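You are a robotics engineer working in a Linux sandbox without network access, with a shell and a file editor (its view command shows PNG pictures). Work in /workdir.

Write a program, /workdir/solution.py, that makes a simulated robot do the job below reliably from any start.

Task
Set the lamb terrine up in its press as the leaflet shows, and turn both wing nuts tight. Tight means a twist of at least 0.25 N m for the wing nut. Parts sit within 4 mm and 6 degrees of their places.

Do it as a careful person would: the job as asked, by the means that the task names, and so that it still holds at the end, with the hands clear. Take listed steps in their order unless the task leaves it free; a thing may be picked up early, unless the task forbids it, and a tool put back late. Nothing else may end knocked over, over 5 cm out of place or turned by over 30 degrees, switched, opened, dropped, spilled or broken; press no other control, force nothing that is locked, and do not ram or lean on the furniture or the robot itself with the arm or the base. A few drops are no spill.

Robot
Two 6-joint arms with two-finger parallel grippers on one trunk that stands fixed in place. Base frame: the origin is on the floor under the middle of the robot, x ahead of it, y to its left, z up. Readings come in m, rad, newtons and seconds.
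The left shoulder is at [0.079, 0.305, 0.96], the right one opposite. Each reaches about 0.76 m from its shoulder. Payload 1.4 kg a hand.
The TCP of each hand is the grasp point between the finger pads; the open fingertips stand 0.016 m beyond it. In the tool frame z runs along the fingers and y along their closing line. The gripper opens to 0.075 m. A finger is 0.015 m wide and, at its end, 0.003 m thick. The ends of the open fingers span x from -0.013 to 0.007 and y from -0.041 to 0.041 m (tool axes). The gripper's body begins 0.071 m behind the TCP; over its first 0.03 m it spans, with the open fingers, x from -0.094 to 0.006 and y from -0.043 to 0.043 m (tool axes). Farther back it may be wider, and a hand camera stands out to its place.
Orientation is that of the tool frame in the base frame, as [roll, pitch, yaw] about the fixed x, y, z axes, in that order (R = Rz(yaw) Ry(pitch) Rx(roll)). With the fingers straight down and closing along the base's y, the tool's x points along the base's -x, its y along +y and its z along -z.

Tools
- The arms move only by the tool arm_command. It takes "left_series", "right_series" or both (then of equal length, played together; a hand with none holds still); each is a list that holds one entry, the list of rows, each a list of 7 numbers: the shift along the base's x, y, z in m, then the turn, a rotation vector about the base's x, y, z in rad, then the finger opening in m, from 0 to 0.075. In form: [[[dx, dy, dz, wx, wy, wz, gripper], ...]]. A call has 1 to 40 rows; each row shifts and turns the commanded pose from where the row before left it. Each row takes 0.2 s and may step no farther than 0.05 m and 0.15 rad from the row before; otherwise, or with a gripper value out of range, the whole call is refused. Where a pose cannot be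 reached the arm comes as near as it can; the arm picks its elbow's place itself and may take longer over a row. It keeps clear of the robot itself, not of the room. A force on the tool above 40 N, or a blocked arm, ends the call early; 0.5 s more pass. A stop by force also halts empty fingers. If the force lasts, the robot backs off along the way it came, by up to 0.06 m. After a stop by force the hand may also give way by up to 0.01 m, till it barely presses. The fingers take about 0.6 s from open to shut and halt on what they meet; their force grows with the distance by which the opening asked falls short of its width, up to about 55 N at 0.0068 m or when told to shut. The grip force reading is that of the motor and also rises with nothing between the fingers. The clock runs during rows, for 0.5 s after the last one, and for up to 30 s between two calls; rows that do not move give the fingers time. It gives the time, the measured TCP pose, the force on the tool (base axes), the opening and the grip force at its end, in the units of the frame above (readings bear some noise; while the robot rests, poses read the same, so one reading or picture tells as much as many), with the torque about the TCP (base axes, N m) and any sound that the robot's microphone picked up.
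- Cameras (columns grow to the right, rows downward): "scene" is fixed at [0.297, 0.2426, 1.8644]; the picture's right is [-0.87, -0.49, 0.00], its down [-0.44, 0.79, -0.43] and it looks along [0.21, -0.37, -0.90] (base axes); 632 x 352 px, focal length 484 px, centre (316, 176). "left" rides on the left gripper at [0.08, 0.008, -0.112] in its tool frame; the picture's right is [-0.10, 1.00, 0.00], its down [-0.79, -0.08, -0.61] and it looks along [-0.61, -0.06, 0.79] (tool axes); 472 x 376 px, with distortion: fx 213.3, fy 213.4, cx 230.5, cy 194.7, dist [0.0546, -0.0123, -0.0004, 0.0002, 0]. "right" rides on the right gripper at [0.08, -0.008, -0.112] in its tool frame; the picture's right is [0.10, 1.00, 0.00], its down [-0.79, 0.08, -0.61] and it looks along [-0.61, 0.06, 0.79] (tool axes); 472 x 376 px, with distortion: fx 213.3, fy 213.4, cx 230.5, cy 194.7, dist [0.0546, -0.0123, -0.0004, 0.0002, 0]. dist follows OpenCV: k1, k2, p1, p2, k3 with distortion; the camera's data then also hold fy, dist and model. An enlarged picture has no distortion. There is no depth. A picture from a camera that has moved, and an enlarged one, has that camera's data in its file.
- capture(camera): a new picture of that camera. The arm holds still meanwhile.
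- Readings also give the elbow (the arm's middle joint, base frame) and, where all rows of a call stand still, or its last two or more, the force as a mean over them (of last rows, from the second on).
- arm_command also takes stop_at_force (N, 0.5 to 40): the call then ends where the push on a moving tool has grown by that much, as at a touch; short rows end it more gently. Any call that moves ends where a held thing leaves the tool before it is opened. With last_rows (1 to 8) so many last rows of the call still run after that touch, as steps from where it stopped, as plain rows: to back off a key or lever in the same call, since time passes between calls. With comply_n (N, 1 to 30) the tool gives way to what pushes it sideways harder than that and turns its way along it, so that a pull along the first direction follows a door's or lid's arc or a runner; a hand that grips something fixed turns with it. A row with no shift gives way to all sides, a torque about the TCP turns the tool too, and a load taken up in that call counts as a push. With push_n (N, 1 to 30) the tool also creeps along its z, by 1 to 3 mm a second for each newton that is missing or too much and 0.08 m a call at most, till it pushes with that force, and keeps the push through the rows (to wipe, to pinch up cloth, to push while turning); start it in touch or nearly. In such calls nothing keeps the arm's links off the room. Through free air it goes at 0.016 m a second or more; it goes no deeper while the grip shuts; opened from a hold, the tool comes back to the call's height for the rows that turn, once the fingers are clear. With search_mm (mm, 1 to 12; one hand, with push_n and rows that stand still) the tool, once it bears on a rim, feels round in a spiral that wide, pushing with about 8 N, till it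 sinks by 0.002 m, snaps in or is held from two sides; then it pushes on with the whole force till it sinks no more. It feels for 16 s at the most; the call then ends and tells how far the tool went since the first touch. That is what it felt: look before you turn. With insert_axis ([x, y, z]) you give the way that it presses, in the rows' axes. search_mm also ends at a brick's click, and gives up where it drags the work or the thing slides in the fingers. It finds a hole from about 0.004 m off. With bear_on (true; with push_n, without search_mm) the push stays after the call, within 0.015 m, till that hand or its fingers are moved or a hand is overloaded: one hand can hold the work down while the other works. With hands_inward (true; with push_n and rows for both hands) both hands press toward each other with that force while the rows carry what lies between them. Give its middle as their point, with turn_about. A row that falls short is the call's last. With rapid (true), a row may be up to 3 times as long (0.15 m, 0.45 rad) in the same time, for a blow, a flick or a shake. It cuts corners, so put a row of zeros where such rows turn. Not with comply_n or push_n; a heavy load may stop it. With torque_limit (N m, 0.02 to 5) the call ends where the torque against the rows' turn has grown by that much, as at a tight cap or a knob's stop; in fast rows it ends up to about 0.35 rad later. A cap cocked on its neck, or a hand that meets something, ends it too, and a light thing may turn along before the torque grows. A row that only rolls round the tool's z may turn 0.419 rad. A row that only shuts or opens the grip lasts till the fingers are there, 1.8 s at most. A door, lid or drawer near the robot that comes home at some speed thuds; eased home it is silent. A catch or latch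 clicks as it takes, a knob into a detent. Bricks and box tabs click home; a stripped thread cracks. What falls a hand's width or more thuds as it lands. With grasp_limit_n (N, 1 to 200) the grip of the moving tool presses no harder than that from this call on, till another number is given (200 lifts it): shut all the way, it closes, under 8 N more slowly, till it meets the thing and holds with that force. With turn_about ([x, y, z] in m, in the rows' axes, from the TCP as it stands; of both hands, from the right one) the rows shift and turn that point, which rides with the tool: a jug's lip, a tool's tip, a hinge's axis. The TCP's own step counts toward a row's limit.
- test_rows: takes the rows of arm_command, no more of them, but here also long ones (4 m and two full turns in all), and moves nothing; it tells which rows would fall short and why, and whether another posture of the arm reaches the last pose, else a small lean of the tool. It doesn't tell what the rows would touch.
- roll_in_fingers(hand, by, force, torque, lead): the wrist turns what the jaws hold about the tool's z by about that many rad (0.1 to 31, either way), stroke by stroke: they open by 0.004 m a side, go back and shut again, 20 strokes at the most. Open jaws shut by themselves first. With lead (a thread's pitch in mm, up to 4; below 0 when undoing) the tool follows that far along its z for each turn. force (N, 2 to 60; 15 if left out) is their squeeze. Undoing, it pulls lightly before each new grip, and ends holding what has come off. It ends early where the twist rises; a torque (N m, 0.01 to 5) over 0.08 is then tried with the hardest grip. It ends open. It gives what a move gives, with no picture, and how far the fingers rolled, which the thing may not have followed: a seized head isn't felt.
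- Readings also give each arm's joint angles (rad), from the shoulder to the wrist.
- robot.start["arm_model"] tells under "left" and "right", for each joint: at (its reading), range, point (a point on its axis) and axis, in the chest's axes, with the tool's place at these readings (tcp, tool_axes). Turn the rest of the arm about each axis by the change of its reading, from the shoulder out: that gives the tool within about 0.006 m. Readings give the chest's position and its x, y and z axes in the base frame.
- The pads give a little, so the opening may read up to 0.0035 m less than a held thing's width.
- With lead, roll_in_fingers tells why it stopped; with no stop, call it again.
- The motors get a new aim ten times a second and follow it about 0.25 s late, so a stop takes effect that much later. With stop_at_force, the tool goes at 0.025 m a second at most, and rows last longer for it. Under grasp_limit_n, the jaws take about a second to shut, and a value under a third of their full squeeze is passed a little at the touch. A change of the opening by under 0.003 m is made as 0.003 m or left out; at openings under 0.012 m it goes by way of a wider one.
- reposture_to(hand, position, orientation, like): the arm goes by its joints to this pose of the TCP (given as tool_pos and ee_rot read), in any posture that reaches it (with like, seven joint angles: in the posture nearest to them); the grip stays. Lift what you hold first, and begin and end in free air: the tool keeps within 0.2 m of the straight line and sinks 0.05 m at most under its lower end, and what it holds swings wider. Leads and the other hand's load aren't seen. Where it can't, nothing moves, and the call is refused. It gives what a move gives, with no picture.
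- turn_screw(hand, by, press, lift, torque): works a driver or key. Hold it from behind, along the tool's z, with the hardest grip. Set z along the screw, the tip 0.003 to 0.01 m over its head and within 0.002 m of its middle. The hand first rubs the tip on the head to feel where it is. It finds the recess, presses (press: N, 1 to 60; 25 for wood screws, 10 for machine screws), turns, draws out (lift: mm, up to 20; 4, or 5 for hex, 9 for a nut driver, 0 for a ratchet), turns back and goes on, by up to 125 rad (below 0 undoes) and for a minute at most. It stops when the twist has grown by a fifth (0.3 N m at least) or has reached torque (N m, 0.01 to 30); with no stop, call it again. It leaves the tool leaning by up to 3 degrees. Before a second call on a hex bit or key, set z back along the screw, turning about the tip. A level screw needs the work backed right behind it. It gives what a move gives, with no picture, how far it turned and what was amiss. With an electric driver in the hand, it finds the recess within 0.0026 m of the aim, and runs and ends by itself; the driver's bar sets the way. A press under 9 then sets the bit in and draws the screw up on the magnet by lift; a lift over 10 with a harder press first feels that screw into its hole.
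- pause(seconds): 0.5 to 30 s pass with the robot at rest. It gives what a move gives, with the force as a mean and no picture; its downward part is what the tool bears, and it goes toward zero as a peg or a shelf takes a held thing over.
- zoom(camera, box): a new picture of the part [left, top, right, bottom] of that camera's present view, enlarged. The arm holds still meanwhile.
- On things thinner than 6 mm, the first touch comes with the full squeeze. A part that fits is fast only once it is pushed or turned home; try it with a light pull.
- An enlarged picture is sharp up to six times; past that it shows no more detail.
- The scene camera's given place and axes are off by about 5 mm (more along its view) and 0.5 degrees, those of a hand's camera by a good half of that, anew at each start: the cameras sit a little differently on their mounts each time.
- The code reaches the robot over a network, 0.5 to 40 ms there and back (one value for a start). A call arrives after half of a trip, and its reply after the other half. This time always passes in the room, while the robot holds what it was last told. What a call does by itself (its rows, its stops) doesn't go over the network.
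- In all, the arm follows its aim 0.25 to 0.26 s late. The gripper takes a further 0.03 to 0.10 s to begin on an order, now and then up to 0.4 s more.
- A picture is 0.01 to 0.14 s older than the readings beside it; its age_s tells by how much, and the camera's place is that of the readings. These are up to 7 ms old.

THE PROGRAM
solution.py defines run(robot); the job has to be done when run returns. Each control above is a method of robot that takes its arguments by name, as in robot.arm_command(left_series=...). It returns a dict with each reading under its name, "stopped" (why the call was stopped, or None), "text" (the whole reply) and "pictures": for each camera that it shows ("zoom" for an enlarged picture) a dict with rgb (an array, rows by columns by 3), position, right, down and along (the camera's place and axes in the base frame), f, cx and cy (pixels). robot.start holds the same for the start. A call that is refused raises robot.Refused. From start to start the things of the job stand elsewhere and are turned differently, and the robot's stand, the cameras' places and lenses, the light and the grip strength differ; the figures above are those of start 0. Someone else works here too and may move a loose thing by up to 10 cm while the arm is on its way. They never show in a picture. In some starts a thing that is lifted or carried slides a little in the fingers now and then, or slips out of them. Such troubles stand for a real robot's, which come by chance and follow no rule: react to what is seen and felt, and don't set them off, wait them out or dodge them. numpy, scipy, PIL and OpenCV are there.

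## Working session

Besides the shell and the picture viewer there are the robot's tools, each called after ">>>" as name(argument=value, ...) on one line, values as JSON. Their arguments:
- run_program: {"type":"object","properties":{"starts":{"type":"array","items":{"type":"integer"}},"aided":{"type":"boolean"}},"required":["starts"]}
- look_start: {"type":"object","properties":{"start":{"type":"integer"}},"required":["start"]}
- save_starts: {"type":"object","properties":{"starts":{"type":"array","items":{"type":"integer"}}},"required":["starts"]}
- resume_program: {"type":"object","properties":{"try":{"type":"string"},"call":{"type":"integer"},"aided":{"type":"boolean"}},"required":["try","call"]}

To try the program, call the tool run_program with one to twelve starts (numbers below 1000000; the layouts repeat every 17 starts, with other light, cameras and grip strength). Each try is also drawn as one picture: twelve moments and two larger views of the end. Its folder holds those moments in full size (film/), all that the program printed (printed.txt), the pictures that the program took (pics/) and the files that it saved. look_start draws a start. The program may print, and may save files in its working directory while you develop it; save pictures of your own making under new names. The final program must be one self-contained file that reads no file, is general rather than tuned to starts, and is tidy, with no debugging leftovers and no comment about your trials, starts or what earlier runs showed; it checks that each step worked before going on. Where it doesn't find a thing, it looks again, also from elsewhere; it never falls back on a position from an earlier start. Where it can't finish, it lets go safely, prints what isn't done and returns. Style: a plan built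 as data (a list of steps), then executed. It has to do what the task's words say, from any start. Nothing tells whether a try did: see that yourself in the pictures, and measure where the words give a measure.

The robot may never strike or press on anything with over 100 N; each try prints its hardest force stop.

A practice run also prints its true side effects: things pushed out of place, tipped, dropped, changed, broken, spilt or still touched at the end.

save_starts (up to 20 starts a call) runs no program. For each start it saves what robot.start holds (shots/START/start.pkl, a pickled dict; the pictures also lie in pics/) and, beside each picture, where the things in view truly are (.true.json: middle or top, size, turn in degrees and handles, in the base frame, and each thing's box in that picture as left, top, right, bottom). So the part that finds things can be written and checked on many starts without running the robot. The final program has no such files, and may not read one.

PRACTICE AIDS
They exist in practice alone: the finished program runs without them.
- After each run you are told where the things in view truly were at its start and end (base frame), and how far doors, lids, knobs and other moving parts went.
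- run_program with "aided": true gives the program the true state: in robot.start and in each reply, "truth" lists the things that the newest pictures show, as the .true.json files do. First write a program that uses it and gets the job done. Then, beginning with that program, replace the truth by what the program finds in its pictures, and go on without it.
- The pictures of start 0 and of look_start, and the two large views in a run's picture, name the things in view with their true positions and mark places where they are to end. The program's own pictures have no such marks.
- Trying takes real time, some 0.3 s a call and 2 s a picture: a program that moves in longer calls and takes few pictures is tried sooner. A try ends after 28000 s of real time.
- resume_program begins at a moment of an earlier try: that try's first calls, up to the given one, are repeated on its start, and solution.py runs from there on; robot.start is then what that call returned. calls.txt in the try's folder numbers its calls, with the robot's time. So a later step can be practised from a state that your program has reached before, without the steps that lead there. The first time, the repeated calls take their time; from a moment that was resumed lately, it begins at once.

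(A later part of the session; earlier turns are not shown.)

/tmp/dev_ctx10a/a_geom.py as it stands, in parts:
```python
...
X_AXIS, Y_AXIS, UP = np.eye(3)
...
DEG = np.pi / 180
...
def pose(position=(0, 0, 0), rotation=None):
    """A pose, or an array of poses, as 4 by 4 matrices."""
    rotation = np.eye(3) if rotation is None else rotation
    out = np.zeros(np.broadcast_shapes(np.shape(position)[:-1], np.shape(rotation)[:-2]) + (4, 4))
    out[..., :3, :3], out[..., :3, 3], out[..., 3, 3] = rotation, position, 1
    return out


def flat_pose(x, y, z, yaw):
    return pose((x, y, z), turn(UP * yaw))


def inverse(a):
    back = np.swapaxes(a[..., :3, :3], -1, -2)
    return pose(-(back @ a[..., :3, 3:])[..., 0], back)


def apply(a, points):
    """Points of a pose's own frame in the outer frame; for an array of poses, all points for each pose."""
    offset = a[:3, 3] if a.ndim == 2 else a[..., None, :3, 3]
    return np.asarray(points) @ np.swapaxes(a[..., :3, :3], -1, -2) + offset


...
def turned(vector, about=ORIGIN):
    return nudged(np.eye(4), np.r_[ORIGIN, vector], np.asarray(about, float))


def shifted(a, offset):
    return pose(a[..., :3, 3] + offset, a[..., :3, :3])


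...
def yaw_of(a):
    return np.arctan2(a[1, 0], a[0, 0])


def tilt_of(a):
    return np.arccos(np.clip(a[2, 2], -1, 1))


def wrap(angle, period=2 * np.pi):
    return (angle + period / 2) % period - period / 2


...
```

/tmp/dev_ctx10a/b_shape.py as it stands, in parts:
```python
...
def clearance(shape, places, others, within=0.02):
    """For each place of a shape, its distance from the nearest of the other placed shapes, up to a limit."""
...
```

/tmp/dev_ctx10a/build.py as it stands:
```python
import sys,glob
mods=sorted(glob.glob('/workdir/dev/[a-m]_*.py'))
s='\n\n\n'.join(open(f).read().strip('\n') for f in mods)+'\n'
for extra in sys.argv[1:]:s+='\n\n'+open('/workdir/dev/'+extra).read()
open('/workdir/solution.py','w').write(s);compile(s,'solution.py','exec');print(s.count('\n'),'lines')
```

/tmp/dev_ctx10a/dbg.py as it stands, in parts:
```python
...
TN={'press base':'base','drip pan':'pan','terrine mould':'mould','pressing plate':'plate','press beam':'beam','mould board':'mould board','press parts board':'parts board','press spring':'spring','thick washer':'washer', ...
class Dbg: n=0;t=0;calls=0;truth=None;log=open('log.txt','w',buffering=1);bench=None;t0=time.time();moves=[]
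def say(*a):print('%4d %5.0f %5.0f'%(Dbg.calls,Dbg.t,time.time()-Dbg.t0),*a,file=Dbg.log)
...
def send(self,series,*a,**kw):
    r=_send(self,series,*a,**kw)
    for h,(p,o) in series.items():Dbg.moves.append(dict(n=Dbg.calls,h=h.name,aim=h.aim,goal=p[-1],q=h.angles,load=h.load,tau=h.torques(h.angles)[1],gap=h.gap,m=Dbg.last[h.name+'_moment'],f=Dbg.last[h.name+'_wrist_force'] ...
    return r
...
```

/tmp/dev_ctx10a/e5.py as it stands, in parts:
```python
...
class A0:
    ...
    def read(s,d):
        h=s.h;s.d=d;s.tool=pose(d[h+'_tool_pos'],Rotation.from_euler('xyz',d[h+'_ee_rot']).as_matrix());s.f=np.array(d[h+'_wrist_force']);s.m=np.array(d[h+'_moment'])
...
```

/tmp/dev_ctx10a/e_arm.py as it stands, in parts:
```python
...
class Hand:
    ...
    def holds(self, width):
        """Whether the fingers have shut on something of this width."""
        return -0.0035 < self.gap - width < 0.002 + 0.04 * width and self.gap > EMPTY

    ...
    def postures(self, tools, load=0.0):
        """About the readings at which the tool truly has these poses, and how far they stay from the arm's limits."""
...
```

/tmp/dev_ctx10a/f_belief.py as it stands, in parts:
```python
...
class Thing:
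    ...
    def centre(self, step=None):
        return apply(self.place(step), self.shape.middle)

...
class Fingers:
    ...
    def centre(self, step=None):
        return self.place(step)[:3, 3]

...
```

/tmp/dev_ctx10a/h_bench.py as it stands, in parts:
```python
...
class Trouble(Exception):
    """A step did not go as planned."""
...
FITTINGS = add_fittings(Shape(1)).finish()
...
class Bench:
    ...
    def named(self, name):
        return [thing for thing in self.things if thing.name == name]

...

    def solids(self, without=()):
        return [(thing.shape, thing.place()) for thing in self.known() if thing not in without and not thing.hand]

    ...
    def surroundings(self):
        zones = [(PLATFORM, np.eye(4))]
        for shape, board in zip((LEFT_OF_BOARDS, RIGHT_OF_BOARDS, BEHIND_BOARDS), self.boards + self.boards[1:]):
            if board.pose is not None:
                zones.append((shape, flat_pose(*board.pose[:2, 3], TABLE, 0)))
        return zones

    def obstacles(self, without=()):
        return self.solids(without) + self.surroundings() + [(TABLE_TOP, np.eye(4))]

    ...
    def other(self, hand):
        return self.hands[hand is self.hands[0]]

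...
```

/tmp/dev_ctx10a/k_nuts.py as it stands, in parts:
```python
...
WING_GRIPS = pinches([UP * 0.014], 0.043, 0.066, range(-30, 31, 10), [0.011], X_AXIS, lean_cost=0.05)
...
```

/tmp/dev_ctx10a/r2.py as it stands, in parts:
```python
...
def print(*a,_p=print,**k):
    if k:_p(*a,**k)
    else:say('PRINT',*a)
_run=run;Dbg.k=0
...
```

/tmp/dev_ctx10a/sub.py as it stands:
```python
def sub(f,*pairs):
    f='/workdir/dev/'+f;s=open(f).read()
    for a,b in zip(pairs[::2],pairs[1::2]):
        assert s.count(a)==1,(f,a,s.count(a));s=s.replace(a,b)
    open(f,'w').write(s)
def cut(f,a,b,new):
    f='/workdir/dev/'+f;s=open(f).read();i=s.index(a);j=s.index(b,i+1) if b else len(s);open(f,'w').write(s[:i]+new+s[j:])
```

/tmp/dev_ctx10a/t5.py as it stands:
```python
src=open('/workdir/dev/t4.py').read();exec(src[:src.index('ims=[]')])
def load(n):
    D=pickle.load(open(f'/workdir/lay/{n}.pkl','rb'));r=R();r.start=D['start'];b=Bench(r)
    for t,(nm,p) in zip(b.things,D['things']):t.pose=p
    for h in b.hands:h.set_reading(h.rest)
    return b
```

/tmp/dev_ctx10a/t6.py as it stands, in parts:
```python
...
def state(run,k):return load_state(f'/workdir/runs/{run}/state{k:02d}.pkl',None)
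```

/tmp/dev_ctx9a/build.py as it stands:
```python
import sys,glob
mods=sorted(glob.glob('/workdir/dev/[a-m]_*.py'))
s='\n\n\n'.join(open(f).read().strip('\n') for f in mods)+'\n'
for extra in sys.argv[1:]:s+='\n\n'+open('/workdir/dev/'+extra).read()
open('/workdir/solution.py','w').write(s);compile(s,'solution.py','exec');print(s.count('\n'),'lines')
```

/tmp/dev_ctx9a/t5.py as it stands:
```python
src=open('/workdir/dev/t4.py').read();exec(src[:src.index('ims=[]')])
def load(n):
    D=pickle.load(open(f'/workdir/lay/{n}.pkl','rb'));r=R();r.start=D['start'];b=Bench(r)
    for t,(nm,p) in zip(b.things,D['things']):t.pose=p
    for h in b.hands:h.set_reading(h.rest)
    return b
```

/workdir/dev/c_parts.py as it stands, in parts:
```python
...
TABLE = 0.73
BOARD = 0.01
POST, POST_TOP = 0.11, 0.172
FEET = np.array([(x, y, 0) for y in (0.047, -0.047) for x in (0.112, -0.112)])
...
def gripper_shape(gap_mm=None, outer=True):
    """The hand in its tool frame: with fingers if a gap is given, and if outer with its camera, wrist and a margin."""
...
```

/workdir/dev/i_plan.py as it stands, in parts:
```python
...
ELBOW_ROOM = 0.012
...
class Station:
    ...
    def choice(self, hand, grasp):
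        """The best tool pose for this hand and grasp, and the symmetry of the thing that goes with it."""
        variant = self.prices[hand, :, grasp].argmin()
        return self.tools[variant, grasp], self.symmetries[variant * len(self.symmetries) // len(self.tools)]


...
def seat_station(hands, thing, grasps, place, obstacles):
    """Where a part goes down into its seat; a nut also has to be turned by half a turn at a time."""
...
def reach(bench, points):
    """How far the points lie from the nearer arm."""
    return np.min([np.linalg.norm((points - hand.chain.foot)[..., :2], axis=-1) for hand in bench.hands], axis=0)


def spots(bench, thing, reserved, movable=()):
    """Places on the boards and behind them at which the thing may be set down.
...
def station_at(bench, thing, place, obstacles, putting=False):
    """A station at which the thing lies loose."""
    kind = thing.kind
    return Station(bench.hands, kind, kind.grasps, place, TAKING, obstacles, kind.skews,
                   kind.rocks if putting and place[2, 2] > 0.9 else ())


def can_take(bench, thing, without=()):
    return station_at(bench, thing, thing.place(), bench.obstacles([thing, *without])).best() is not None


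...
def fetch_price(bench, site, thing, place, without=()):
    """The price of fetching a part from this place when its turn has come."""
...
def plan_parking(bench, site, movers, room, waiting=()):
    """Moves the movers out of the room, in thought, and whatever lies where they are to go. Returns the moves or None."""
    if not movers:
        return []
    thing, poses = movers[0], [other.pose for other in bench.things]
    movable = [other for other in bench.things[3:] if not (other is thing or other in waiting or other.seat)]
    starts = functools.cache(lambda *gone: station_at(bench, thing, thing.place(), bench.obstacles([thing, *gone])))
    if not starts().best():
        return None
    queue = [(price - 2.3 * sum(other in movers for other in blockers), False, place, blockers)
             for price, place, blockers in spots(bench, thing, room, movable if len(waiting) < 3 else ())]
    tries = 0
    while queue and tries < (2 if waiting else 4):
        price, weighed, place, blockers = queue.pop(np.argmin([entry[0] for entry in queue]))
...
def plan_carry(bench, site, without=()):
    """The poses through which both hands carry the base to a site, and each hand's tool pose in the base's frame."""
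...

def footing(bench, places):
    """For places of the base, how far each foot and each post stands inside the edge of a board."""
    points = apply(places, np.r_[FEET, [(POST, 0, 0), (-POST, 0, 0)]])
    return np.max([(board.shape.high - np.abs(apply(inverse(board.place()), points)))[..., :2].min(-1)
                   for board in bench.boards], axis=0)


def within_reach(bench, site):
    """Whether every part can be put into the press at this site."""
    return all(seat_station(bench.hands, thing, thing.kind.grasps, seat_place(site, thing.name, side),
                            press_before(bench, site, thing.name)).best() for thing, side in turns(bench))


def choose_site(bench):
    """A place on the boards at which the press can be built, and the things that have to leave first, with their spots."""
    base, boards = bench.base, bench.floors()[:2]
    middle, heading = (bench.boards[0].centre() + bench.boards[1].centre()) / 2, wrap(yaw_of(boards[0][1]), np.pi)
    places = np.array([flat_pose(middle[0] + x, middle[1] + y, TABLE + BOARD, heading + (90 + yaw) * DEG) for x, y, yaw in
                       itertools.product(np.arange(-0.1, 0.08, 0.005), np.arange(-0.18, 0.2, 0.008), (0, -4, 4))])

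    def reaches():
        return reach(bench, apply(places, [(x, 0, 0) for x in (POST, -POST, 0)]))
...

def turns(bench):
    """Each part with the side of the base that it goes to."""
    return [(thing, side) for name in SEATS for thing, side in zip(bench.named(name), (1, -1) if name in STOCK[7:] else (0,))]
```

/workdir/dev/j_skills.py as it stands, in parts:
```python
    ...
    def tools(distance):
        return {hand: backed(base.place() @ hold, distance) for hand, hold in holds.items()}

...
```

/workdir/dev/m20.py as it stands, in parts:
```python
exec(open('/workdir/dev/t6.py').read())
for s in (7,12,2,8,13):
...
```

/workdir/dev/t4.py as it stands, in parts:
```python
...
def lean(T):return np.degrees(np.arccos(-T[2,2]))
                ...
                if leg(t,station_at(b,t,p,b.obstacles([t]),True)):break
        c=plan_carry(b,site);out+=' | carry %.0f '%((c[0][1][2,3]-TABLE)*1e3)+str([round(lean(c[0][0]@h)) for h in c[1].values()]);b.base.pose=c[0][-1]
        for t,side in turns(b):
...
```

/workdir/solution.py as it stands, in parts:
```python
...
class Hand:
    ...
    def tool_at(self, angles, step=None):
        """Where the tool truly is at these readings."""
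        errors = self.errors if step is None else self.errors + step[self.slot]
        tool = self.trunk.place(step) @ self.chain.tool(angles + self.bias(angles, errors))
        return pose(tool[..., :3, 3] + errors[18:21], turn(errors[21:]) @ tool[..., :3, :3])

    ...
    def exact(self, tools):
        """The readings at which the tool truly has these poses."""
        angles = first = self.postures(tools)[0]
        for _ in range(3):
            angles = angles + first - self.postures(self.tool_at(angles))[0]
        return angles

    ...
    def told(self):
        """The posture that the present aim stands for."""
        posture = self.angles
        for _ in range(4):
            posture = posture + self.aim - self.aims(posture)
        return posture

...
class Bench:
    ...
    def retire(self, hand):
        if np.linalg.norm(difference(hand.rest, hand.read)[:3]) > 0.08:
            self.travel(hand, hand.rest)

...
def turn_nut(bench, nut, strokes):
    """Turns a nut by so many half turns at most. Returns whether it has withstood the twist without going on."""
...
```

```bash
cd /workdir/dev; export OMP_NUM_THREADS=1 OPENBLAS_NUM_THREADS=1; cat > t8.py <<'E'
exec(open('/workdir/dev/t5.py').read())
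b=load(6);h=b.hands[0];nut=b.named('nut')[0]
for r in (.43,.44,.45,.46,.47):
    place=pose((.06+r,.3,.74+.161))
    for gs,nm in ((nut.kind.grasps,'tips'),(WING_GRIPS,'wing')):
        st=seat_station([h],nut,gs,place,[])
        m=np.min([h.postures(o@st.tools@i)[1] for o,i in st.moves],0)
        v,g=np.unravel_index(m.argmax(),m.shape)
        ms=[h.postures(o@st.tools[v,g]@i) for o,i in st.moves];k=np.argmin([x[1] for x in ms])
        print(r,nm,'margin %.3f lean %.0f move %d'%(m.max(),lean(st.tools[v,g]),k),np.degrees(ms[k][0]).round(), np.array([x[1] for x in ms]).round(2))
E
time python t8.py; cd /workdir/runs; for d in 022*; do grep -h -A3 "carry\|STEP" $d/log.txt | head -0; done; ls; sed -n 1,122p /workdir/dev/dbg.py; cat /workdir/dev/r2.py
```

```text
0.43 tips margin 0.123 lean 10 move 4 [  -1.   37.  -26.   -9.  -10. -100.] [0.13 0.17 0.2  0.24 0.12 0.2  0.17 0.25 0.25 0.3  0.25 0.3  0.25 0.3 ]
0.43 wing margin 0.152 lean 10 move 4 [  -1.   37.  -24.  -11.  -10. -100.] [0.16 0.2  0.23 0.27 0.15 0.23 0.2  0.28 0.27 0.32 0.27 0.31 0.27 0.31]
0.44 tips margin 0.090 lean 10 move 4 [  -1.   40.  -31.   -7.  -10. -100.] [0.1  0.13 0.17 0.21 0.09 0.17 0.14 0.22 0.21 0.26 0.21 0.25 0.21 0.25]
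0.44 wing margin 0.120 lean 10 move 4 [  -1.   40.  -29.   -9.  -10. -100.] [0.13 0.16 0.2  0.24 0.12 0.2  0.17 0.25 0.23 0.27 0.23 0.27 0.22 0.27]
0.45 tips margin 0.051 lean 10 move 4 [  -1.   43.  -36.   -5.  -10. -100.] [0.05 0.09 0.13 0.17 0.05 0.14 0.1  0.19 0.17 0.21 0.16 0.21 0.16 0.21]
0.45 wing margin 0.083 lean 10 move 4 [  -1.   43.  -34.   -7.  -10. -100.] [0.09 0.13 0.16 0.2  0.08 0.17 0.13 0.21 0.18 0.23 0.18 0.22 0.18 0.22]
0.46 tips margin -0.000 lean 10 move 0 [  1.  47. -48.  -2.  10.  78.] [-0.    0.05  0.09  0.13  0.    0.1   0.05  0.14  0.12  0.17  0.12  0.16  0.12  0.16]
0.46 wing margin 0.038 lean 10 move 0 [  1.  47. -45.  -4.  10.  78.] [0.04 0.08 0.12 0.16 0.04 0.13 0.09 0.17 0.14 0.18 0.14 0.18 0.13 0.18]
0.47 tips margin -0.075 lean 10 move 0 [  1.  53. -57.   2.  10.  78.] [-0.08 -0.02  0.03  0.08 -0.06  0.05 -0.01  0.1   0.08  0.12  0.08  0.12  0.07  0.12]
0.47 wing margin -0.027 lean 10 move 0 [  1.  51. -53.  -0.  10.  79.] [-0.03  0.02  0.07  0.11 -0.02  0.08  0.03  0.13  0.09  0.13  0.09  0.13  0.09  0.13]
001_start0
003_start5
004_start12
005_start5
006_start10
006_start7
007_start1
007_start7
008_start17
008_start18
008_start19
008_start20
008_start21
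008_start22
008_start23
008_start24
008_start25
008_start26
008_start27
008_start28
009_start29
009_start30
009_start31
009_start32
009_start33
010_start1
010_start12
010_start3
010_start7
011_start0
012_start0
013_start0
014_start12
015_start0
015_start1
015_start12
015_start3
015_start7
016_start1
016_start12
017_start12
018_start1
018_start12
018_start3
018_start7
019_start1
019_start10
019_start12
019_start3
019_start7
020_start7
021_start12
021_start13
021_start2
021_start7
021_start8
022_start12
022_start13
022_start2
022_start7
022_start8
023_start12
023_start13
023_start7
023_start8
024_start12
# development only: logging wrapped round the real code
import pickle,time,traceback,sys
np.set_printoptions(precision=2,suppress=True,linewidth=200)
TN={'press base':'base','drip pan':'pan','terrine mould':'mould','pressing plate':'plate','press beam':'beam','mould board':'mould board','press parts board':'parts board','press spring':'spring','thick washer':'washer','wing nut':'nut'}
class Dbg: n=0;t=0;calls=0;truth=None;log=open('log.txt','w',buffering=1);bench=None;t0=time.time();moves=[]
def say(*a):print('%4d %5.0f %5.0f'%(Dbg.calls,Dbg.t,time.time()-Dbg.t0),*a,file=Dbg.log)
class Spy:
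    def __init__(s,r):s.r=r;s.start=r.start;s.Refused=r.Refused
    def __getattr__(s,k):
        def f(**kw):
            if time.time()-Dbg.t0>WALL:raise SystemExit('wall')
            d=getattr(s.r,k)(**kw);Dbg.calls+=1;Dbg.t=d.get('t',Dbg.t);Dbg.last=d
            if d.get('truth'):Dbg.truth=d['truth']
            if d.get('stopped'):say('STOPPED',d['stopped'])
            ex=[l for l in d['text'].split('\n') if k not in('zoom','capture') and not l.startswith(('t:','left','right','chest'))]
            if ex:say('TEXT',ex)
            return d
        return f
def versus(t):
    tr=[x for x in Dbg.truth or [] if TN.get(x['name'])==getattr(t,'name',0)]
    if not tr:return ''
    x=min(tr,key=lambda x:np.linalg.norm(x['centre']-t.centre()));return '(%.0f %.0f %.0f|%.0f/%d)'%(*((t.centre()-x['centre'])*1e3),tilt_of(t.place())/DEG,x['tilt'])
_fit=fit_edges
def fit_edges(view,*a):
    out=_fit(view,*a);Dbg.fit=(view,out[2],np.linalg.norm(out[0]));return out
_obs=Bench.observe
def observe(self,view,camera,wanted=()):
    Dbg.fit=None;Dbg.bench=self;sup=_obs(self,view,camera,wanted);Dbg.n+=1
    say('  see',Dbg.n,camera.name,'f%.0f'%view.f,'z%.1f'%(Dbg.fit[2] if Dbg.fit else -1),' '.join('%s%s %.2f%s'%('*'*(t in wanted),getattr(t,'name','fingers')[:7].replace(' ','_'),s,versus(t) if t in wanted else '') for t,s in sup.items()))
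    if Dbg.fit and view.width<1000:
        back=inverse(camera.place());pickle.dump(dict(png=cv2.imencode('.png',view.rgb)[1],f=view.f,centre=view.centre,cast=view.cast,tool=camera.hand and back@camera.hand.place(),gap=camera.hand and camera.hand.gap,things=[(t.name,back@t.place(),sup.get(t),t in wanted,versus(t)) for t in self.known()]),open('look%03d.pkl'%Dbg.n,'wb'))
    k=1 if view.width>1000 else 2;im=cv2.resize(view.rgb[...,::-1],None,fx=k,fy=k,interpolation=cv2.INTER_CUBIC)
    for c in (Dbg.fit[1] if Dbg.fit else []):
        for u in (c.pixels+.5)*k-.5:
            if abs(u).max()<1e4:cv2.circle(im,(int(u[0]*16),int(u[1]*16)),20,(255,0,255),-1,cv2.LINE_AA,4)
    cv2.putText(im,'%d %s'%(Dbg.n,camera.name),(8,40),0,1.4,(0,255,255),3);cv2.imwrite('see%03d.jpg'%Dbg.n,im);return sup
Bench.observe=observe
_send=Bench.send
def send(self,series,*a,**kw):
    r=_send(self,series,*a,**kw)
    for h,(p,o) in series.items():Dbg.moves.append(dict(n=Dbg.calls,h=h.name,aim=h.aim,goal=p[-1],q=h.angles,load=h.load,tau=h.torques(h.angles)[1],gap=h.gap,m=Dbg.last[h.name+'_moment'],f=Dbg.last[h.name+'_wrist_force'],rows=len(p)))
    return r
Bench.send=send
def dump(b,name):
    pickle.dump(dict(things=[(t.name,t.pose) for t in b.things],errors=[h.errors for h in b.hands],start={k:v for k,v in b.robot.start.items()},moves=Dbg.moves),open(name,'wb'))
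import io
class _P(pickle.Pickler):
    def persistent_id(s,o):
        if isinstance(o,type) and globals().get(o.__name__) is o and o.__module__==Bench.__module__:return ('c',o.__name__)
        if isinstance(o,Spy):return ('r',0)
        if callable(o) and getattr(o,'__name__','') in('run_down','tighten'):return ('c',o.__name__)
        for t in Dbg.bench.things:
            if o is t.kind:return ('k',t.name)
            if o is t.shape:return ('s',t.name)
def save_state(b,step,extra=None):
    Dbg.bench=b;f=open('state%02d.pkl'%step,'wb');_P(f).dump((b,step,Dbg.calls,Dbg.n,extra));f.close();say('STATE',step,'call',Dbg.calls)
    pickle.dump(Dbg.moves,open('moves.pkl','wb'))
def load_state(path,spy):
    kinds=make_kinds()
    class U(pickle.Unpickler):
        def persistent_load(s,p):return {'c':lambda:globals()[p[1]],'r':lambda:spy,'k':lambda:kinds[p[1]],'s':lambda:kinds[p[1]].shape}[p[0]]()
    b,step,Dbg.calls,Dbg.n,extra=U(open(path,'rb')).load();Dbg.bench=b;return b,step,extra
def brief(a):
    if isinstance(a,Thing):return a.name
    if isinstance(a,Hand):return a.name
    if isinstance(a,np.ndarray) and a.shape==(4,4):return '[%.0f %.0f %.0f t%.0f y%.0f]'%(*a[:3,3]*1e3,tilt_of(a)/DEG,yaw_of(a)/DEG)
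    if isinstance(a,(int,str)):return str(a)
    if isinstance(a,float):return '%.4g'%a
    return ''
def traced(name):
    f=globals()[name]
    def g(*a,**k):
        say(name,*filter(None,map(brief,a)));r=f(*a,**k)
        if name=='route':say('   ->',r[0].name,'lean %.0f'%np.degrees(np.arccos(-r[2][2,2])),'w%.0f'%(r[1].width*1e3),brief(r[2]),'to',brief(r[3].place))
        if name=='choose_site':say('   -> site',brief(r[0]),[(t.name,brief(p)) for t,p in r[1]])
        return r
    globals()[name]=g
for _n in 'free put_aside choose_site route inspect take set_down let_go carry_base insert park start_nut turn_nut'.split():traced(_n)
_misfit=misfit
def misfit(b,t,side):
    r=_misfit(b,t,side);say('  misfit',t.name,'%.1f'%(r*1e3));return r
_off=Approach.offsets
def offsets(self):
    r=_off(self);Dbg.trace.append(r);return r
def _tr(name):
    f=getattr(Approach,name)
    def g(self,*a):
        Dbg.trace=[];r=f(self,*a);T=Dbg.trace;k=max(1,len(T)//10);say('  '+name,r if name!='touch' else self.error*1e3,len(T),' '.join('%.1f(%.0f,%.0f)'%(h*1e3,*s[:2]*1e3) for h,s in T[:-1:k]+T[-1:]));return r
    setattr(Approach,name,g)
Dbg.trace=[];Approach.offsets=offsets
for _n in('feel_in','slide_down','touch'):_tr(_n)
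_rub=Approach.rub
def rub(self,c):
    n=len(Dbg.trace);r=_rub(self,c);T=Dbg.trace[n::2];say('  rub',r,len(T),' '.join('%.1f(%.0f,%.0f)'%(h*1e3,*s[:2]*1e3) for h,s in T+Dbg.trace[-1:]));return r
Approach.rub=rub
_cr=crossing
def crossing(t,*s):
    r=_cr(t,*s);say('  crossing',[np.round(x[2],2) for x in s],'rays %.0f'%np.degrees(np.arccos(s[0][1]@s[1][1])),None if r is None else r[:3,2]);return r
_ra=Bench.recover_aim
def recover_aim(b,h,s):
    lag=h.aim-h.aims(h.angles);q=h.angles;n=Dbg.calls;r=_ra(b,h,s)
    if r:say('RESYNC',h.name,(lag*1e3).round(),'moved',((h.angles-q)*1e3).round(),'' if Dbg.calls>n else 'REFUSED')
    return r
Bench.recover_aim=recover_aim
_settle=Bench.settle
def settle(self,goals,*a,**k):
    e=lambda:' '.join('%.1f %.1f %.1f a%.1f'%(*-difference(t,h.place())[:3]*1e3,np.linalg.norm(difference(t,h.place())[3:])/DEG) for h,t in goals.items())
    e0=e();n=Dbg.calls;_settle(self,goals,*a,**k);say('  settle',e0,'> %dx >'%(Dbg.calls-n),e())
Bench.settle=settle
_wind=wind
def wind(b,hand,place,hold,angle,step,**k):
    y0=hand.place();r=_wind(b,hand,place,hold,angle,step,**k);e=difference(hand.place(),screwed(place,angle)@hold)
    say('  wind %.0f'%(angle/DEG),'off %.1f %.1f %.1f yaw %.1f'%(*e[:3]*1e3,e[5]/DEG),'M',np.array(Dbg.last[hand.name+'_moment']),'F',np.round(Dbg.last[hand.name+'_wrist_force']),'lag7 %.3f'%(hand.aim-hand.angles)[5],'gap %.1f'%(hand.gap*1e3),'h %.1f'%(height_of(min(b.named('nut'),key=lambda n:np.linalg.norm(n.centre()-place[:3,3])))*1e3));return r
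_bear=Bench.bear
def bear(self,hands,load):
    z=[h.place()[2,3] for h in hands];_bear(self,hands,load);say('  bear',load,'dz',np.array([h.place()[2,3] for h in hands])*1e3-np.array(z)*1e3)
Bench.bear=bear
_sf=Bench.set_fingers
def set_fingers(self,o):
    _sf(self,o)
    if 0 in o.values():say('  shut',[round(h.gap*1e3,1) for h in o])
Bench.set_fingers=set_fingers
RESUME=None;ATTEMPTS=3;WALL=5400
_attempt=attempt
def attempt(b,step,afresh):
    save_state(b,Dbg.k,PLAN.index(step));Dbg.k+=1;say('STEP',step.what,afresh);return _attempt(b,step,afresh)
def print(*a,_p=print,**k):
    if k:_p(*a,**k)
    else:say('PRINT',*a)
_run=run;Dbg.k=0
def run(robot):
    spy=Spy(robot)
    try:
        if RESUME:
            b,Dbg.k,n=load_state(RESUME,spy)
            for step in PLAN[n:]:
                if not any(attempt(b,step,afresh=c or AFRESH and step is PLAN[n]) for c in range(ATTEMPTS)):break
        else:_run(spy)
    except BaseException as e:
        say('END',traceback.format_exc()[-700:] if not isinstance(e,(Trouble,SystemExit)) else repr(e))
    save_state(Dbg.bench,99,None)
AFRESH=False
real	0m1.757s
user	0m1.624s
sys	0m0.120s
```

```bash
cd /workdir/dev; export OMP_NUM_THREADS=1 OPENBLAS_NUM_THREADS=1; cat t6.py; cat > t8.py <<'E'
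exec(open('/workdir/dev/t6.py').read())
import re
for d in sorted(glob.glob('/workdir/runs/02[12]*'))+sorted(glob.glob('/workdir/runs/019*')):
    L=open(d+'/log.txt').read();m=re.findall(r'carry_base (\[.*\])',L)
    try:b=state(d.split('/')[-1],1)[0]
    except Exception as e:print(d,m,repr(e)[:80]);continue
    p=b.base.place();print(d[-12:],m,(p[:3,3]*1e3).round(),'t%.1f y%.1f'%(tilt_of(p)/DEG,yaw_of(p)/DEG),(footing(b,p[None])[0]*1e3).round())
E
python t8.py
```

```text
# helpers for offline work with saved states
import os
_src=open('/workdir/dev/lib.py').read();exec(_src)
_d=open('/workdir/dev/dbg.py').read();import io,traceback
class Spy:pass
exec(_d[_d.index('def load_state'):_d.index('def brief')])
class Dbg:pass
def state(run,k):return load_state(f'/workdir/runs/{run}/state{k:02d}.pkl',None)
/021_start12 ['[334 178 740 t0 y90]'] [334. 175. 740.] t0.1 y90.7 [20. 18. 27. 19. 29. 21.]
/021_start13 ['[370 187 740 t0 y91]'] [634.  85. 730.] t0.1 y98.2 [ -51.  -85. -144. -173.  -98. -127.]
s/021_start2 ['[380 133 740 t0 y90]'] [382. 132. 740.] t0.0 y89.3 [22. 20. 24. 22. 25. 25.]
s/021_start7 ['[428 181 740 t0 y90]', '[427 184 740 t0 y91]'] [432. 177. 740.] t0.0 y92.1 [21. 13. 30. 16. 34. 17.]
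s/021_start8 ['[435 175 740 t0 y81]'] [438. 176. 740.] t0.1 y81.5 [15. 32. 21. 26. 20. 31.]
/022_start12 ['[418 179 740 t0 y90]'] [422. 178. 740.] t0.0 y89.1 [22. 24. 15. 18. 24. 26.]
/022_start13 ['[371 186 740 t0 y91]'] [371. 188. 740.] t0.0 y89.3 [17. 19. 19. 27. 20. 30.]
s/022_start2 ['[381 131 740 t0 y90]'] [382. 133. 740.] t0.0 y88.7 [26. 20. 33. 14. 31. 19.]
s/022_start7 ['[428 180 740 t0 y91]'] [430. 177. 740.] t0.0 y91.2 [21. 13. 32. 14. 34. 16.]
s/022_start8 ['[435 174 740 t0 y81]'] [439. 175. 740.] t0.1 y81.7 [17. 29. 23. 23. 22. 28.]
s/019_start1 ['[380 81 740 t0 y91]', '[374 81 740 t0 y91]'] [385.  80. 740.] t0.0 y91.7 [26. 20. 26. 20. 28. 22.]
/019_start10 ['[375 124 740 t0 y90]'] [378. 123. 740.] t0.1 y89.5 [21. 22. 21. 25. 23. 27.]
/019_start12 ['[416 179 740 t0 y90]'] [421. 177. 740.] t0.0 y89.2 [22. 24. 16. 18. 25. 25.]
s/019_start3 ['[317 185 740 t0 y89]'] [318. 190. 740.] t0.0 y88.0 [13. 18. 14. 32. 15. 35.]
s/019_start7 ['[428 181 740 t0 y90]'] [430. 178. 740.] t0.1 y91.8 [19. 15. 29. 17. 32. 18.]
```

```bash
cd /workdir/dev; export OMP_NUM_THREADS=1 OPENBLAS_NUM_THREADS=1; cat > /tmp/e.py <<'E'
exec(open('/workdir/dev/sub.py').read())
cut('i_plan.py','def footing','def within_reach','''def footing(bench, places):
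    """For places of the base, how far each foot stands inside the edge of a board, and each post behind its front."""
    points = apply(places, np.r_[FEET, [(POST, 0, 0), (-POST, 0, 0)]])
    inside = np.array([board.shape.high - np.abs(apply(inverse(board.place()), points)) for board in bench.boards])
    feet, posts = inside[:, :, :4, :2], inside[:, :, 4:]
    return np.c_[feet.min(-1).max(0), (posts[..., 0] - np.minimum(posts[..., 1], 0)).min(0)]


def stance(bench, site):
    """How the base stands at a site: with its front feet off the boards it leans a little toward the robot."""
    leans = footing(bench, site[None])[0, :2].max() < 0
    return turned(Y_AXIS * -2.2 * DEG * leans, site[:3, 3]) @ site


''')
cut('i_plan.py','def choose_site','def turns','''def sites(bench):
    """Places on the boards at which the base stands safely and near enough, with their prices."""
    middle = (bench.boards[0].centre() + bench.boards[1].centre()) / 2
    heading = wrap(yaw_of(bench.boards[0].place()), np.pi)
    places = np.array([flat_pose(middle[0] + x, middle[1] + y, TABLE + BOARD, heading + (90 + yaw) * DEG) for x, y, yaw in
                       itertools.product(np.arange(-0.1, 0.08, 0.004), np.arange(-0.18, 0.2, 0.008), (0, -4, 4))])
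    feet, reaches = footing(bench, places), reach(bench, apply(places, [(x, 0, 0) for x in (POST, -POST, 0)]))
    usable = (feet[:, 2:] > [0.012, 0.012, 0.023, 0.023]).all(1) & (reaches < [0.475, 0.475, 0.52]).all(1)
    places, feet, reaches = places[usable], feet[usable], reaches[usable]
    gaps = clearance(bench.base.shape, places, [(FITTINGS, bench.boards[1].place())] + bench.surroundings(), 0.016)
    # With its front feet off the board the base still stands, but it leans; with only one of them off it rocks.
    prices = np.select([feet[:, :2].min(1) > 0.012, feet[:, :2].max(1) < -0.01], [0, 1.5], 2.5) + 25 * np.ptp(feet[:, :2], axis=1)
    prices += np.maximum(0, reaches - 0.42) @ [15, 15, 8] + 50 * np.maximum(0, 0.022 - feet[:, :4].min(1).clip(0.012))
    prices += 100 * (np.maximum(0, 0.029 - feet[:, 4:].min(1)) + 0.016 - gaps)
    return places[gaps > 0.008], prices[gaps > 0.008]


def plan_site(bench, site, movers):
    """The things that have to leave before the press can be built at a site, each with its spot; None if it can't be."""
    carry, standing = plan_carry(bench, site, movers), stance(bench, site)
    if not (carry and within_reach(bench, shifted(standing, 0.006 * X_AXIS))):
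        return None
    shut_in = [thing for thing in bench.loose() if thing not in movers and thing.kind.small
               and np.isinf(fetch_price(bench, standing, thing, thing.place(), movers)) and can_take(bench, thing, movers)]
    movers, (path, holds) = movers + shut_in, carry
    if not all(can_take(bench, thing, movers) for thing in movers):
        return None
    starts = [station_at(bench, thing, thing.place(), bench.obstacles(movers)) for thing in shut_in]
    room = [(bench.base.shape, site)] + [(gripper_shape(45), path[k] @ hold) for k in (0, -1) for hold in holds.values()]
    room += [(gripper_shape(30), start.choice(*start.best())[0]) for start in starts]
    poses = [thing.pose for thing in bench.things]
    moves = plan_parking(bench, standing, movers, room)
    carry = moves is not None and plan_carry(bench, site)
    for thing, old in zip(bench.things, poses):
        thing.pose = old
    return moves if carry else None


def choose_site(bench):
    """A place at which the press can be built, and the things that have to leave first, with their spots."""
    (places, prices), loose, hull = sites(bench), bench.loose(), bench.base.shape.hull
    gaps = np.array([clearance(bench.base.shape, places, [(thing.shape, thing.place())], 0.03) for thing in loose])
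    blocking = gaps < 0.8 * ELBOW_ROOM
    prices += np.array([0.7 if thing.kind.small else 1.0 for thing in loose]) @ np.where(blocking, 1, 0.5 - gaps / 0.06)
    for _ in range(25):
        if np.isfinite(prices).any():
            best = prices.argmin()
            moves = plan_site(bench, places[best], list(itertools.compress(loose, blocking[:, best])))
            if moves is not None:
                return places[best], moves
            prices[np.linalg.norm(apply(places, hull) - apply(places[best], hull), axis=2).max(1) < 0.012] = np.inf
    raise Trouble("there is no site for the base within reach")


''')
sub('h_bench.py','''    def solids(self''','''    def loose(self):
        """The parts that are still to go into the press."""
        return [thing for thing in self.things[3:] if not thing.seat]

    def solids(self''')
sub('i_plan.py','''for other in bench.things[3:] if not (other is thing or other in waiting or other.seat)]''','''for other in bench.loose() if other is not thing and other not in waiting]''')
sub('t4.py','b.base.pose=c[0][-1]','b.base.pose=stance(b,site);out+=str((footing(b,site[None])[0]*1e3).round())')
E
python /tmp/e.py; bash /tmp/run4.sh 0,4,6,9,1,2,3,7,8 5,11,16,10,12,13,14,15
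```

```text
0: site 0.443 -0.049 4 (9s) | park mould R30 | park plate L40 | park nut R17 | carry 60 [75, 70][-17. -11.  77.  17.  30.  36.] | pan L20 | mould R0 | plate L20 | beam R11 | spring R40 | spring R10 | washer R28 | washer R10 | nut R9>beam L20 | nut R20>lie R10>beam R10 ccCrCrCrCrCRPCC 26s
4: low nutTrue site 0.370 0.023 -1 (9s) | park mould R10 | park pan L0 | park plate R30 | carry 100 [70, 55][20. 19. 27. 19. 67. 67.] | pan L0 | mould R0 | plate R20 | beam R10 | spring R30 | spring R10 | washer R34 | washer R5 | nut R10>beam L10 | nut R16>beam R10 CRPCC 17s
6: site 0.443 0.053 1 (8s) | park pan L0 | park mould L0 | park plate R40 | carry 70 [75, 75][-21. -20.  73.  16.  26.  27.] | pan L20 | mould L0 | plate R40 | beam R21>up R40 | spring R40 | spring R20 | washer R40 | washer R10 | nut R1>beam L10 | nut R3>lie R40>up R10 CrCRPCC 28s
9: site 0.436 0.177 -1 (7s) | park mould L10 | park plate R40 | carry 100 [70, 80][-19. -19.  15.  31.  28.  28.] | pan L10 | mould L10 | plate R40 | beam R11>up L20 | spring R47>beam L10 | spring R30 | washer L42 | washer R30 | nut R9>beam L10 | nut R7>lie R10>beam L10 CrCRPCC 44s
1: site 0.370 0.078 1 (9s) | park mould R20 | park pan L10 | park plate R10 | carry 70 [50, 55][23. 21. 25. 21. 70. 70.] | pan L0 | mould R10 | plate R20 | beam R20 | spring L40 | spring R20 | washer R40 | washer R0 | nut R9>beam L10 | nut R10>beam R10 CRPCC 21s
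2: site 0.374 0.123 -0 (16s) | park mould L0 | park nut R4 | park nut R51 | park pan L20 | park plate L10 | park spring L47 | carry 95 [60, 50][22. 21. 25. 21. 69. 69.] | pan R20 | mould L5 | plate L0 | beam R20 | spring L33 | spring L10 | washer L40 | washer R10 | nut R0>beam L10 | nut L10 CRPCC 24s
3: site 0.357 0.174 -1 (10s) | park mould L20 | park pan L20 | park plate R20 | carry 70 [45, 50][ 26.  20.  26.  20. 110. 110.] | pan L20 | mould L10 | plate R30 | beam L20 | spring L0 | spring L10 | washer L30 | washer R10 | nut L11 | nut L21>beam L10 CRPCC 16s
7: site 0.421 0.172 1 (9s) | park mould L30 | park pan L0 | park plate R40 | carry 65 [60, 75][21. 21. 24. 22. 68. 68.] | pan L10 | mould L21 | plate R40 | beam L40 | spring L40 | spring L30 | washer L50 | washer R30 | nut R42>up L20 | nut R22>beam L10 CRPCC 26s
8: site 0.430 0.171 -5 (5s) | park pan R40 | park plate R20 | carry 60 [55, 65][21. 25. 21. 25. 85. 85.] | pan R30 | mould L0 | plate L30 | beam L40 | spring L7 | spring R39 | washer L39 | washer R31 | nut R10>beam L10 | nut L16>beam L10 CRPCC 22s
5: low nutTrue site 0.397 0.123 -4 (7s) | park pan L2 | park plate R0 | carry 75 [60, 40][22. 25. 23. 18. 70. 86.] | pan L0 | mould L0 | plate R30 | beam R30 | spring L20 | spring R20 | washer R0>up L0 | washer R0 | nut L30 | nut R18>beam L10 CRPCC 19s
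11: site 0.426 0.181 1 (6s) | park mould L40 | park plate R40 | carry 65 [70, 75][-15. -15.  17.  29.  32.  32.] | pan L10 | mould L22 | plate R40 | beam R30>up L40 | spring L41 | spring R40 | washer L50 | washer R30 | nut R32>lie R10>beam L10 | nut L36>beam L10 CrCrCRPCC 39s
16: low springTrue site 0.410 0.223 0 (80s) | park mould L30 | park pan L30 | park nut R30 | park plate L0 | park spring L33 | carry 95 [55, 70][ 25.  21.  25.  21. 110. 110.] | pan L33 | mould L20 | plate L0 | beam L15 | spring L20 | spring R20 | washer L20 | washer R29 | nut L40 | nut R4>lie R10>beam L10 CRPCC 102s
10: site 0.372 0.129 -0 (14s) | park mould R30 | park pan L10 | park plate L40 | park nut L19 | carry 65 [55, 60][19. 20. 19. 27. 67. 67.] | pan L0 | mould R20 | plate L40 | beam R20 | spring R16 | spring R20 | washer L40 | washer R10 | nut R10>beam L10 | nut R7>beam L10 CRPCC 24s
12: site 0.414 0.176 -1 (10s) | park pan R30 | park plate L0 | carry 65 [45, 55][25. 21. 21. 21. 68. 68.] | pan R30 | mould L0 | plate L0 | beam L30 | spring L10 | spring L20 | washer L30 | washer R20 | nut L20>beam L10 | nut R10>beam L10 CRPCC 24s
13: site 0.373 0.185 0 (8s) | park mould L30 | park pan R40 | park plate L10 | carry 80 [50, 75][20. 22. 20. 26. 69. 69.] | pan R30 | mould L20 | plate L0 | beam L40 | spring L10 | spring R37 | washer L30 | washer R10 | nut R8>beam L10 | nut R50>up L20 CRPCC 19s
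14: site 0.439 0.183 -1 (12s) | park nut L32 | park mould L30 | park pan L0 | park plate R40 | carry 60 [55, 80][18. 20. 18. 28. 67. 67.] | pan L10 | mould L10 | plate R40 | beam R0>up L20 | spring R44>up L10 | spring L30 | washer L40 | washer R29 | nut R49>up L10 | nut R10>up L10 CRPCC 26s
15: site 0.428 0.020 2 (8s) | park nut R21 | park mould R20 | park plate R40 | carry 80 [70, 65][13. 13. 28. 18. 60. 60.] | pan L35 | mould R10 | plate R30 | beam R10 | spring R40 | spring R1 | washer R40 | washer R3 | nut R31>beam L20 | nut R10 CRPCC 15s
```

```bash
cd /workdir/dev; cat > /tmp/e.py <<'E'
exec(open('/workdir/dev/sub.py').read())
sub('r2.py','''        else:_run(spy)
''','''        else:_run(spy)
        if PROBE and tighten in Dbg.bench.finished:probe(Dbg.bench)
''','''AFRESH=False''','''AFRESH=False;PROBE=True
def probe(b):
    global wind
    old=wind;say('DONE',[(x['name'][-6:],[round(c*1e3) for c in x['centre']]) for x in Dbg.truth or [] if x['name'] in TN])
    def slow(b,hand,place,hold,angle,step,**k):
        if not k:return old(b,hand,place,hold,angle,step)
        out='';y0=hand.angles[5];start=hand.tool_at(hand.told());c=place[:3,3]
        for a in np.arange(0,.2,.015):
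            b.send({hand:(hand.exact((turned(-place[:3,2]*a,c)@start)[None]),0)})
            x=min([x for x in Dbg.truth if x['name']=='wing nut'],key=lambda x:np.linalg.norm(x['centre']-c))
            out+=' %.2f/%.0f/%s'%(Dbg.last[hand.name+'_moment'][2],(hand.angles[5]-y0)*1e3,x.get('turn'))
            if abs(Dbg.last[hand.name+'_moment'][2])>.75:break
        say('PROBE',out);return True
    wind=slow
    for nut in b.named('nut'):turn_nut(b,nut,1)
    for h in b.hands:b.retire(h)
''')
E
python /tmp/e.py; python - <<'E'
import json
print(json.load(open('/workdir/shots/6/pics/000_scene.true.json')).__repr__()[:700])
E
python build.py dbg.py r2.py; python -c "import ast;ast.parse(open('/workdir/solution.py').read())"
```

```text
{'time_s': 0.0, 'things': [{'name': 'press base', 'centre': [0.742, -0.032, 0.816], 'size': [0.26, 0.125, 0.172], 'yaw': -93.0, 'tilt': 0, 'foot_top_z': [0.73, 0.902], 'box': [210, 101, 296, 182]}, {'name': 'drip pan', 'centre': [0.582, 0.169, 0.748], 'size': [0.175, 0.089, 0.016], 'yaw': -90.0, 'tilt': 0, 'foot_top_z': [0.74, 0.756], 'box': [202, 192, 265, 250]}, {'name': 'terrine mould', 'centre': [0.467, 0.174, 0.77], 'size': [0.15, 0.058, 0.06], 'yaw': -90.0, 'tilt': 0, 'foot_top_z': [0.74, 0.8], 'box': [227, 223, 282, 274]}, {'name': 'pressing plate', 'centre': [0.527, 0.027, 0.758], 'size': [0.142, 0.05, 0.036], 'yaw': 0.0, 'tilt': 0, 'foot_top_z': [0.74, 0.776], 'box': [261, 182, 302,
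2890 lines
```

```bash
cd /workdir/dev; sed -i "s/x.get('turn')/x.get('yaw')/" r2.py; python build.py dbg.py r2.py
```

```text
2890 lines
```

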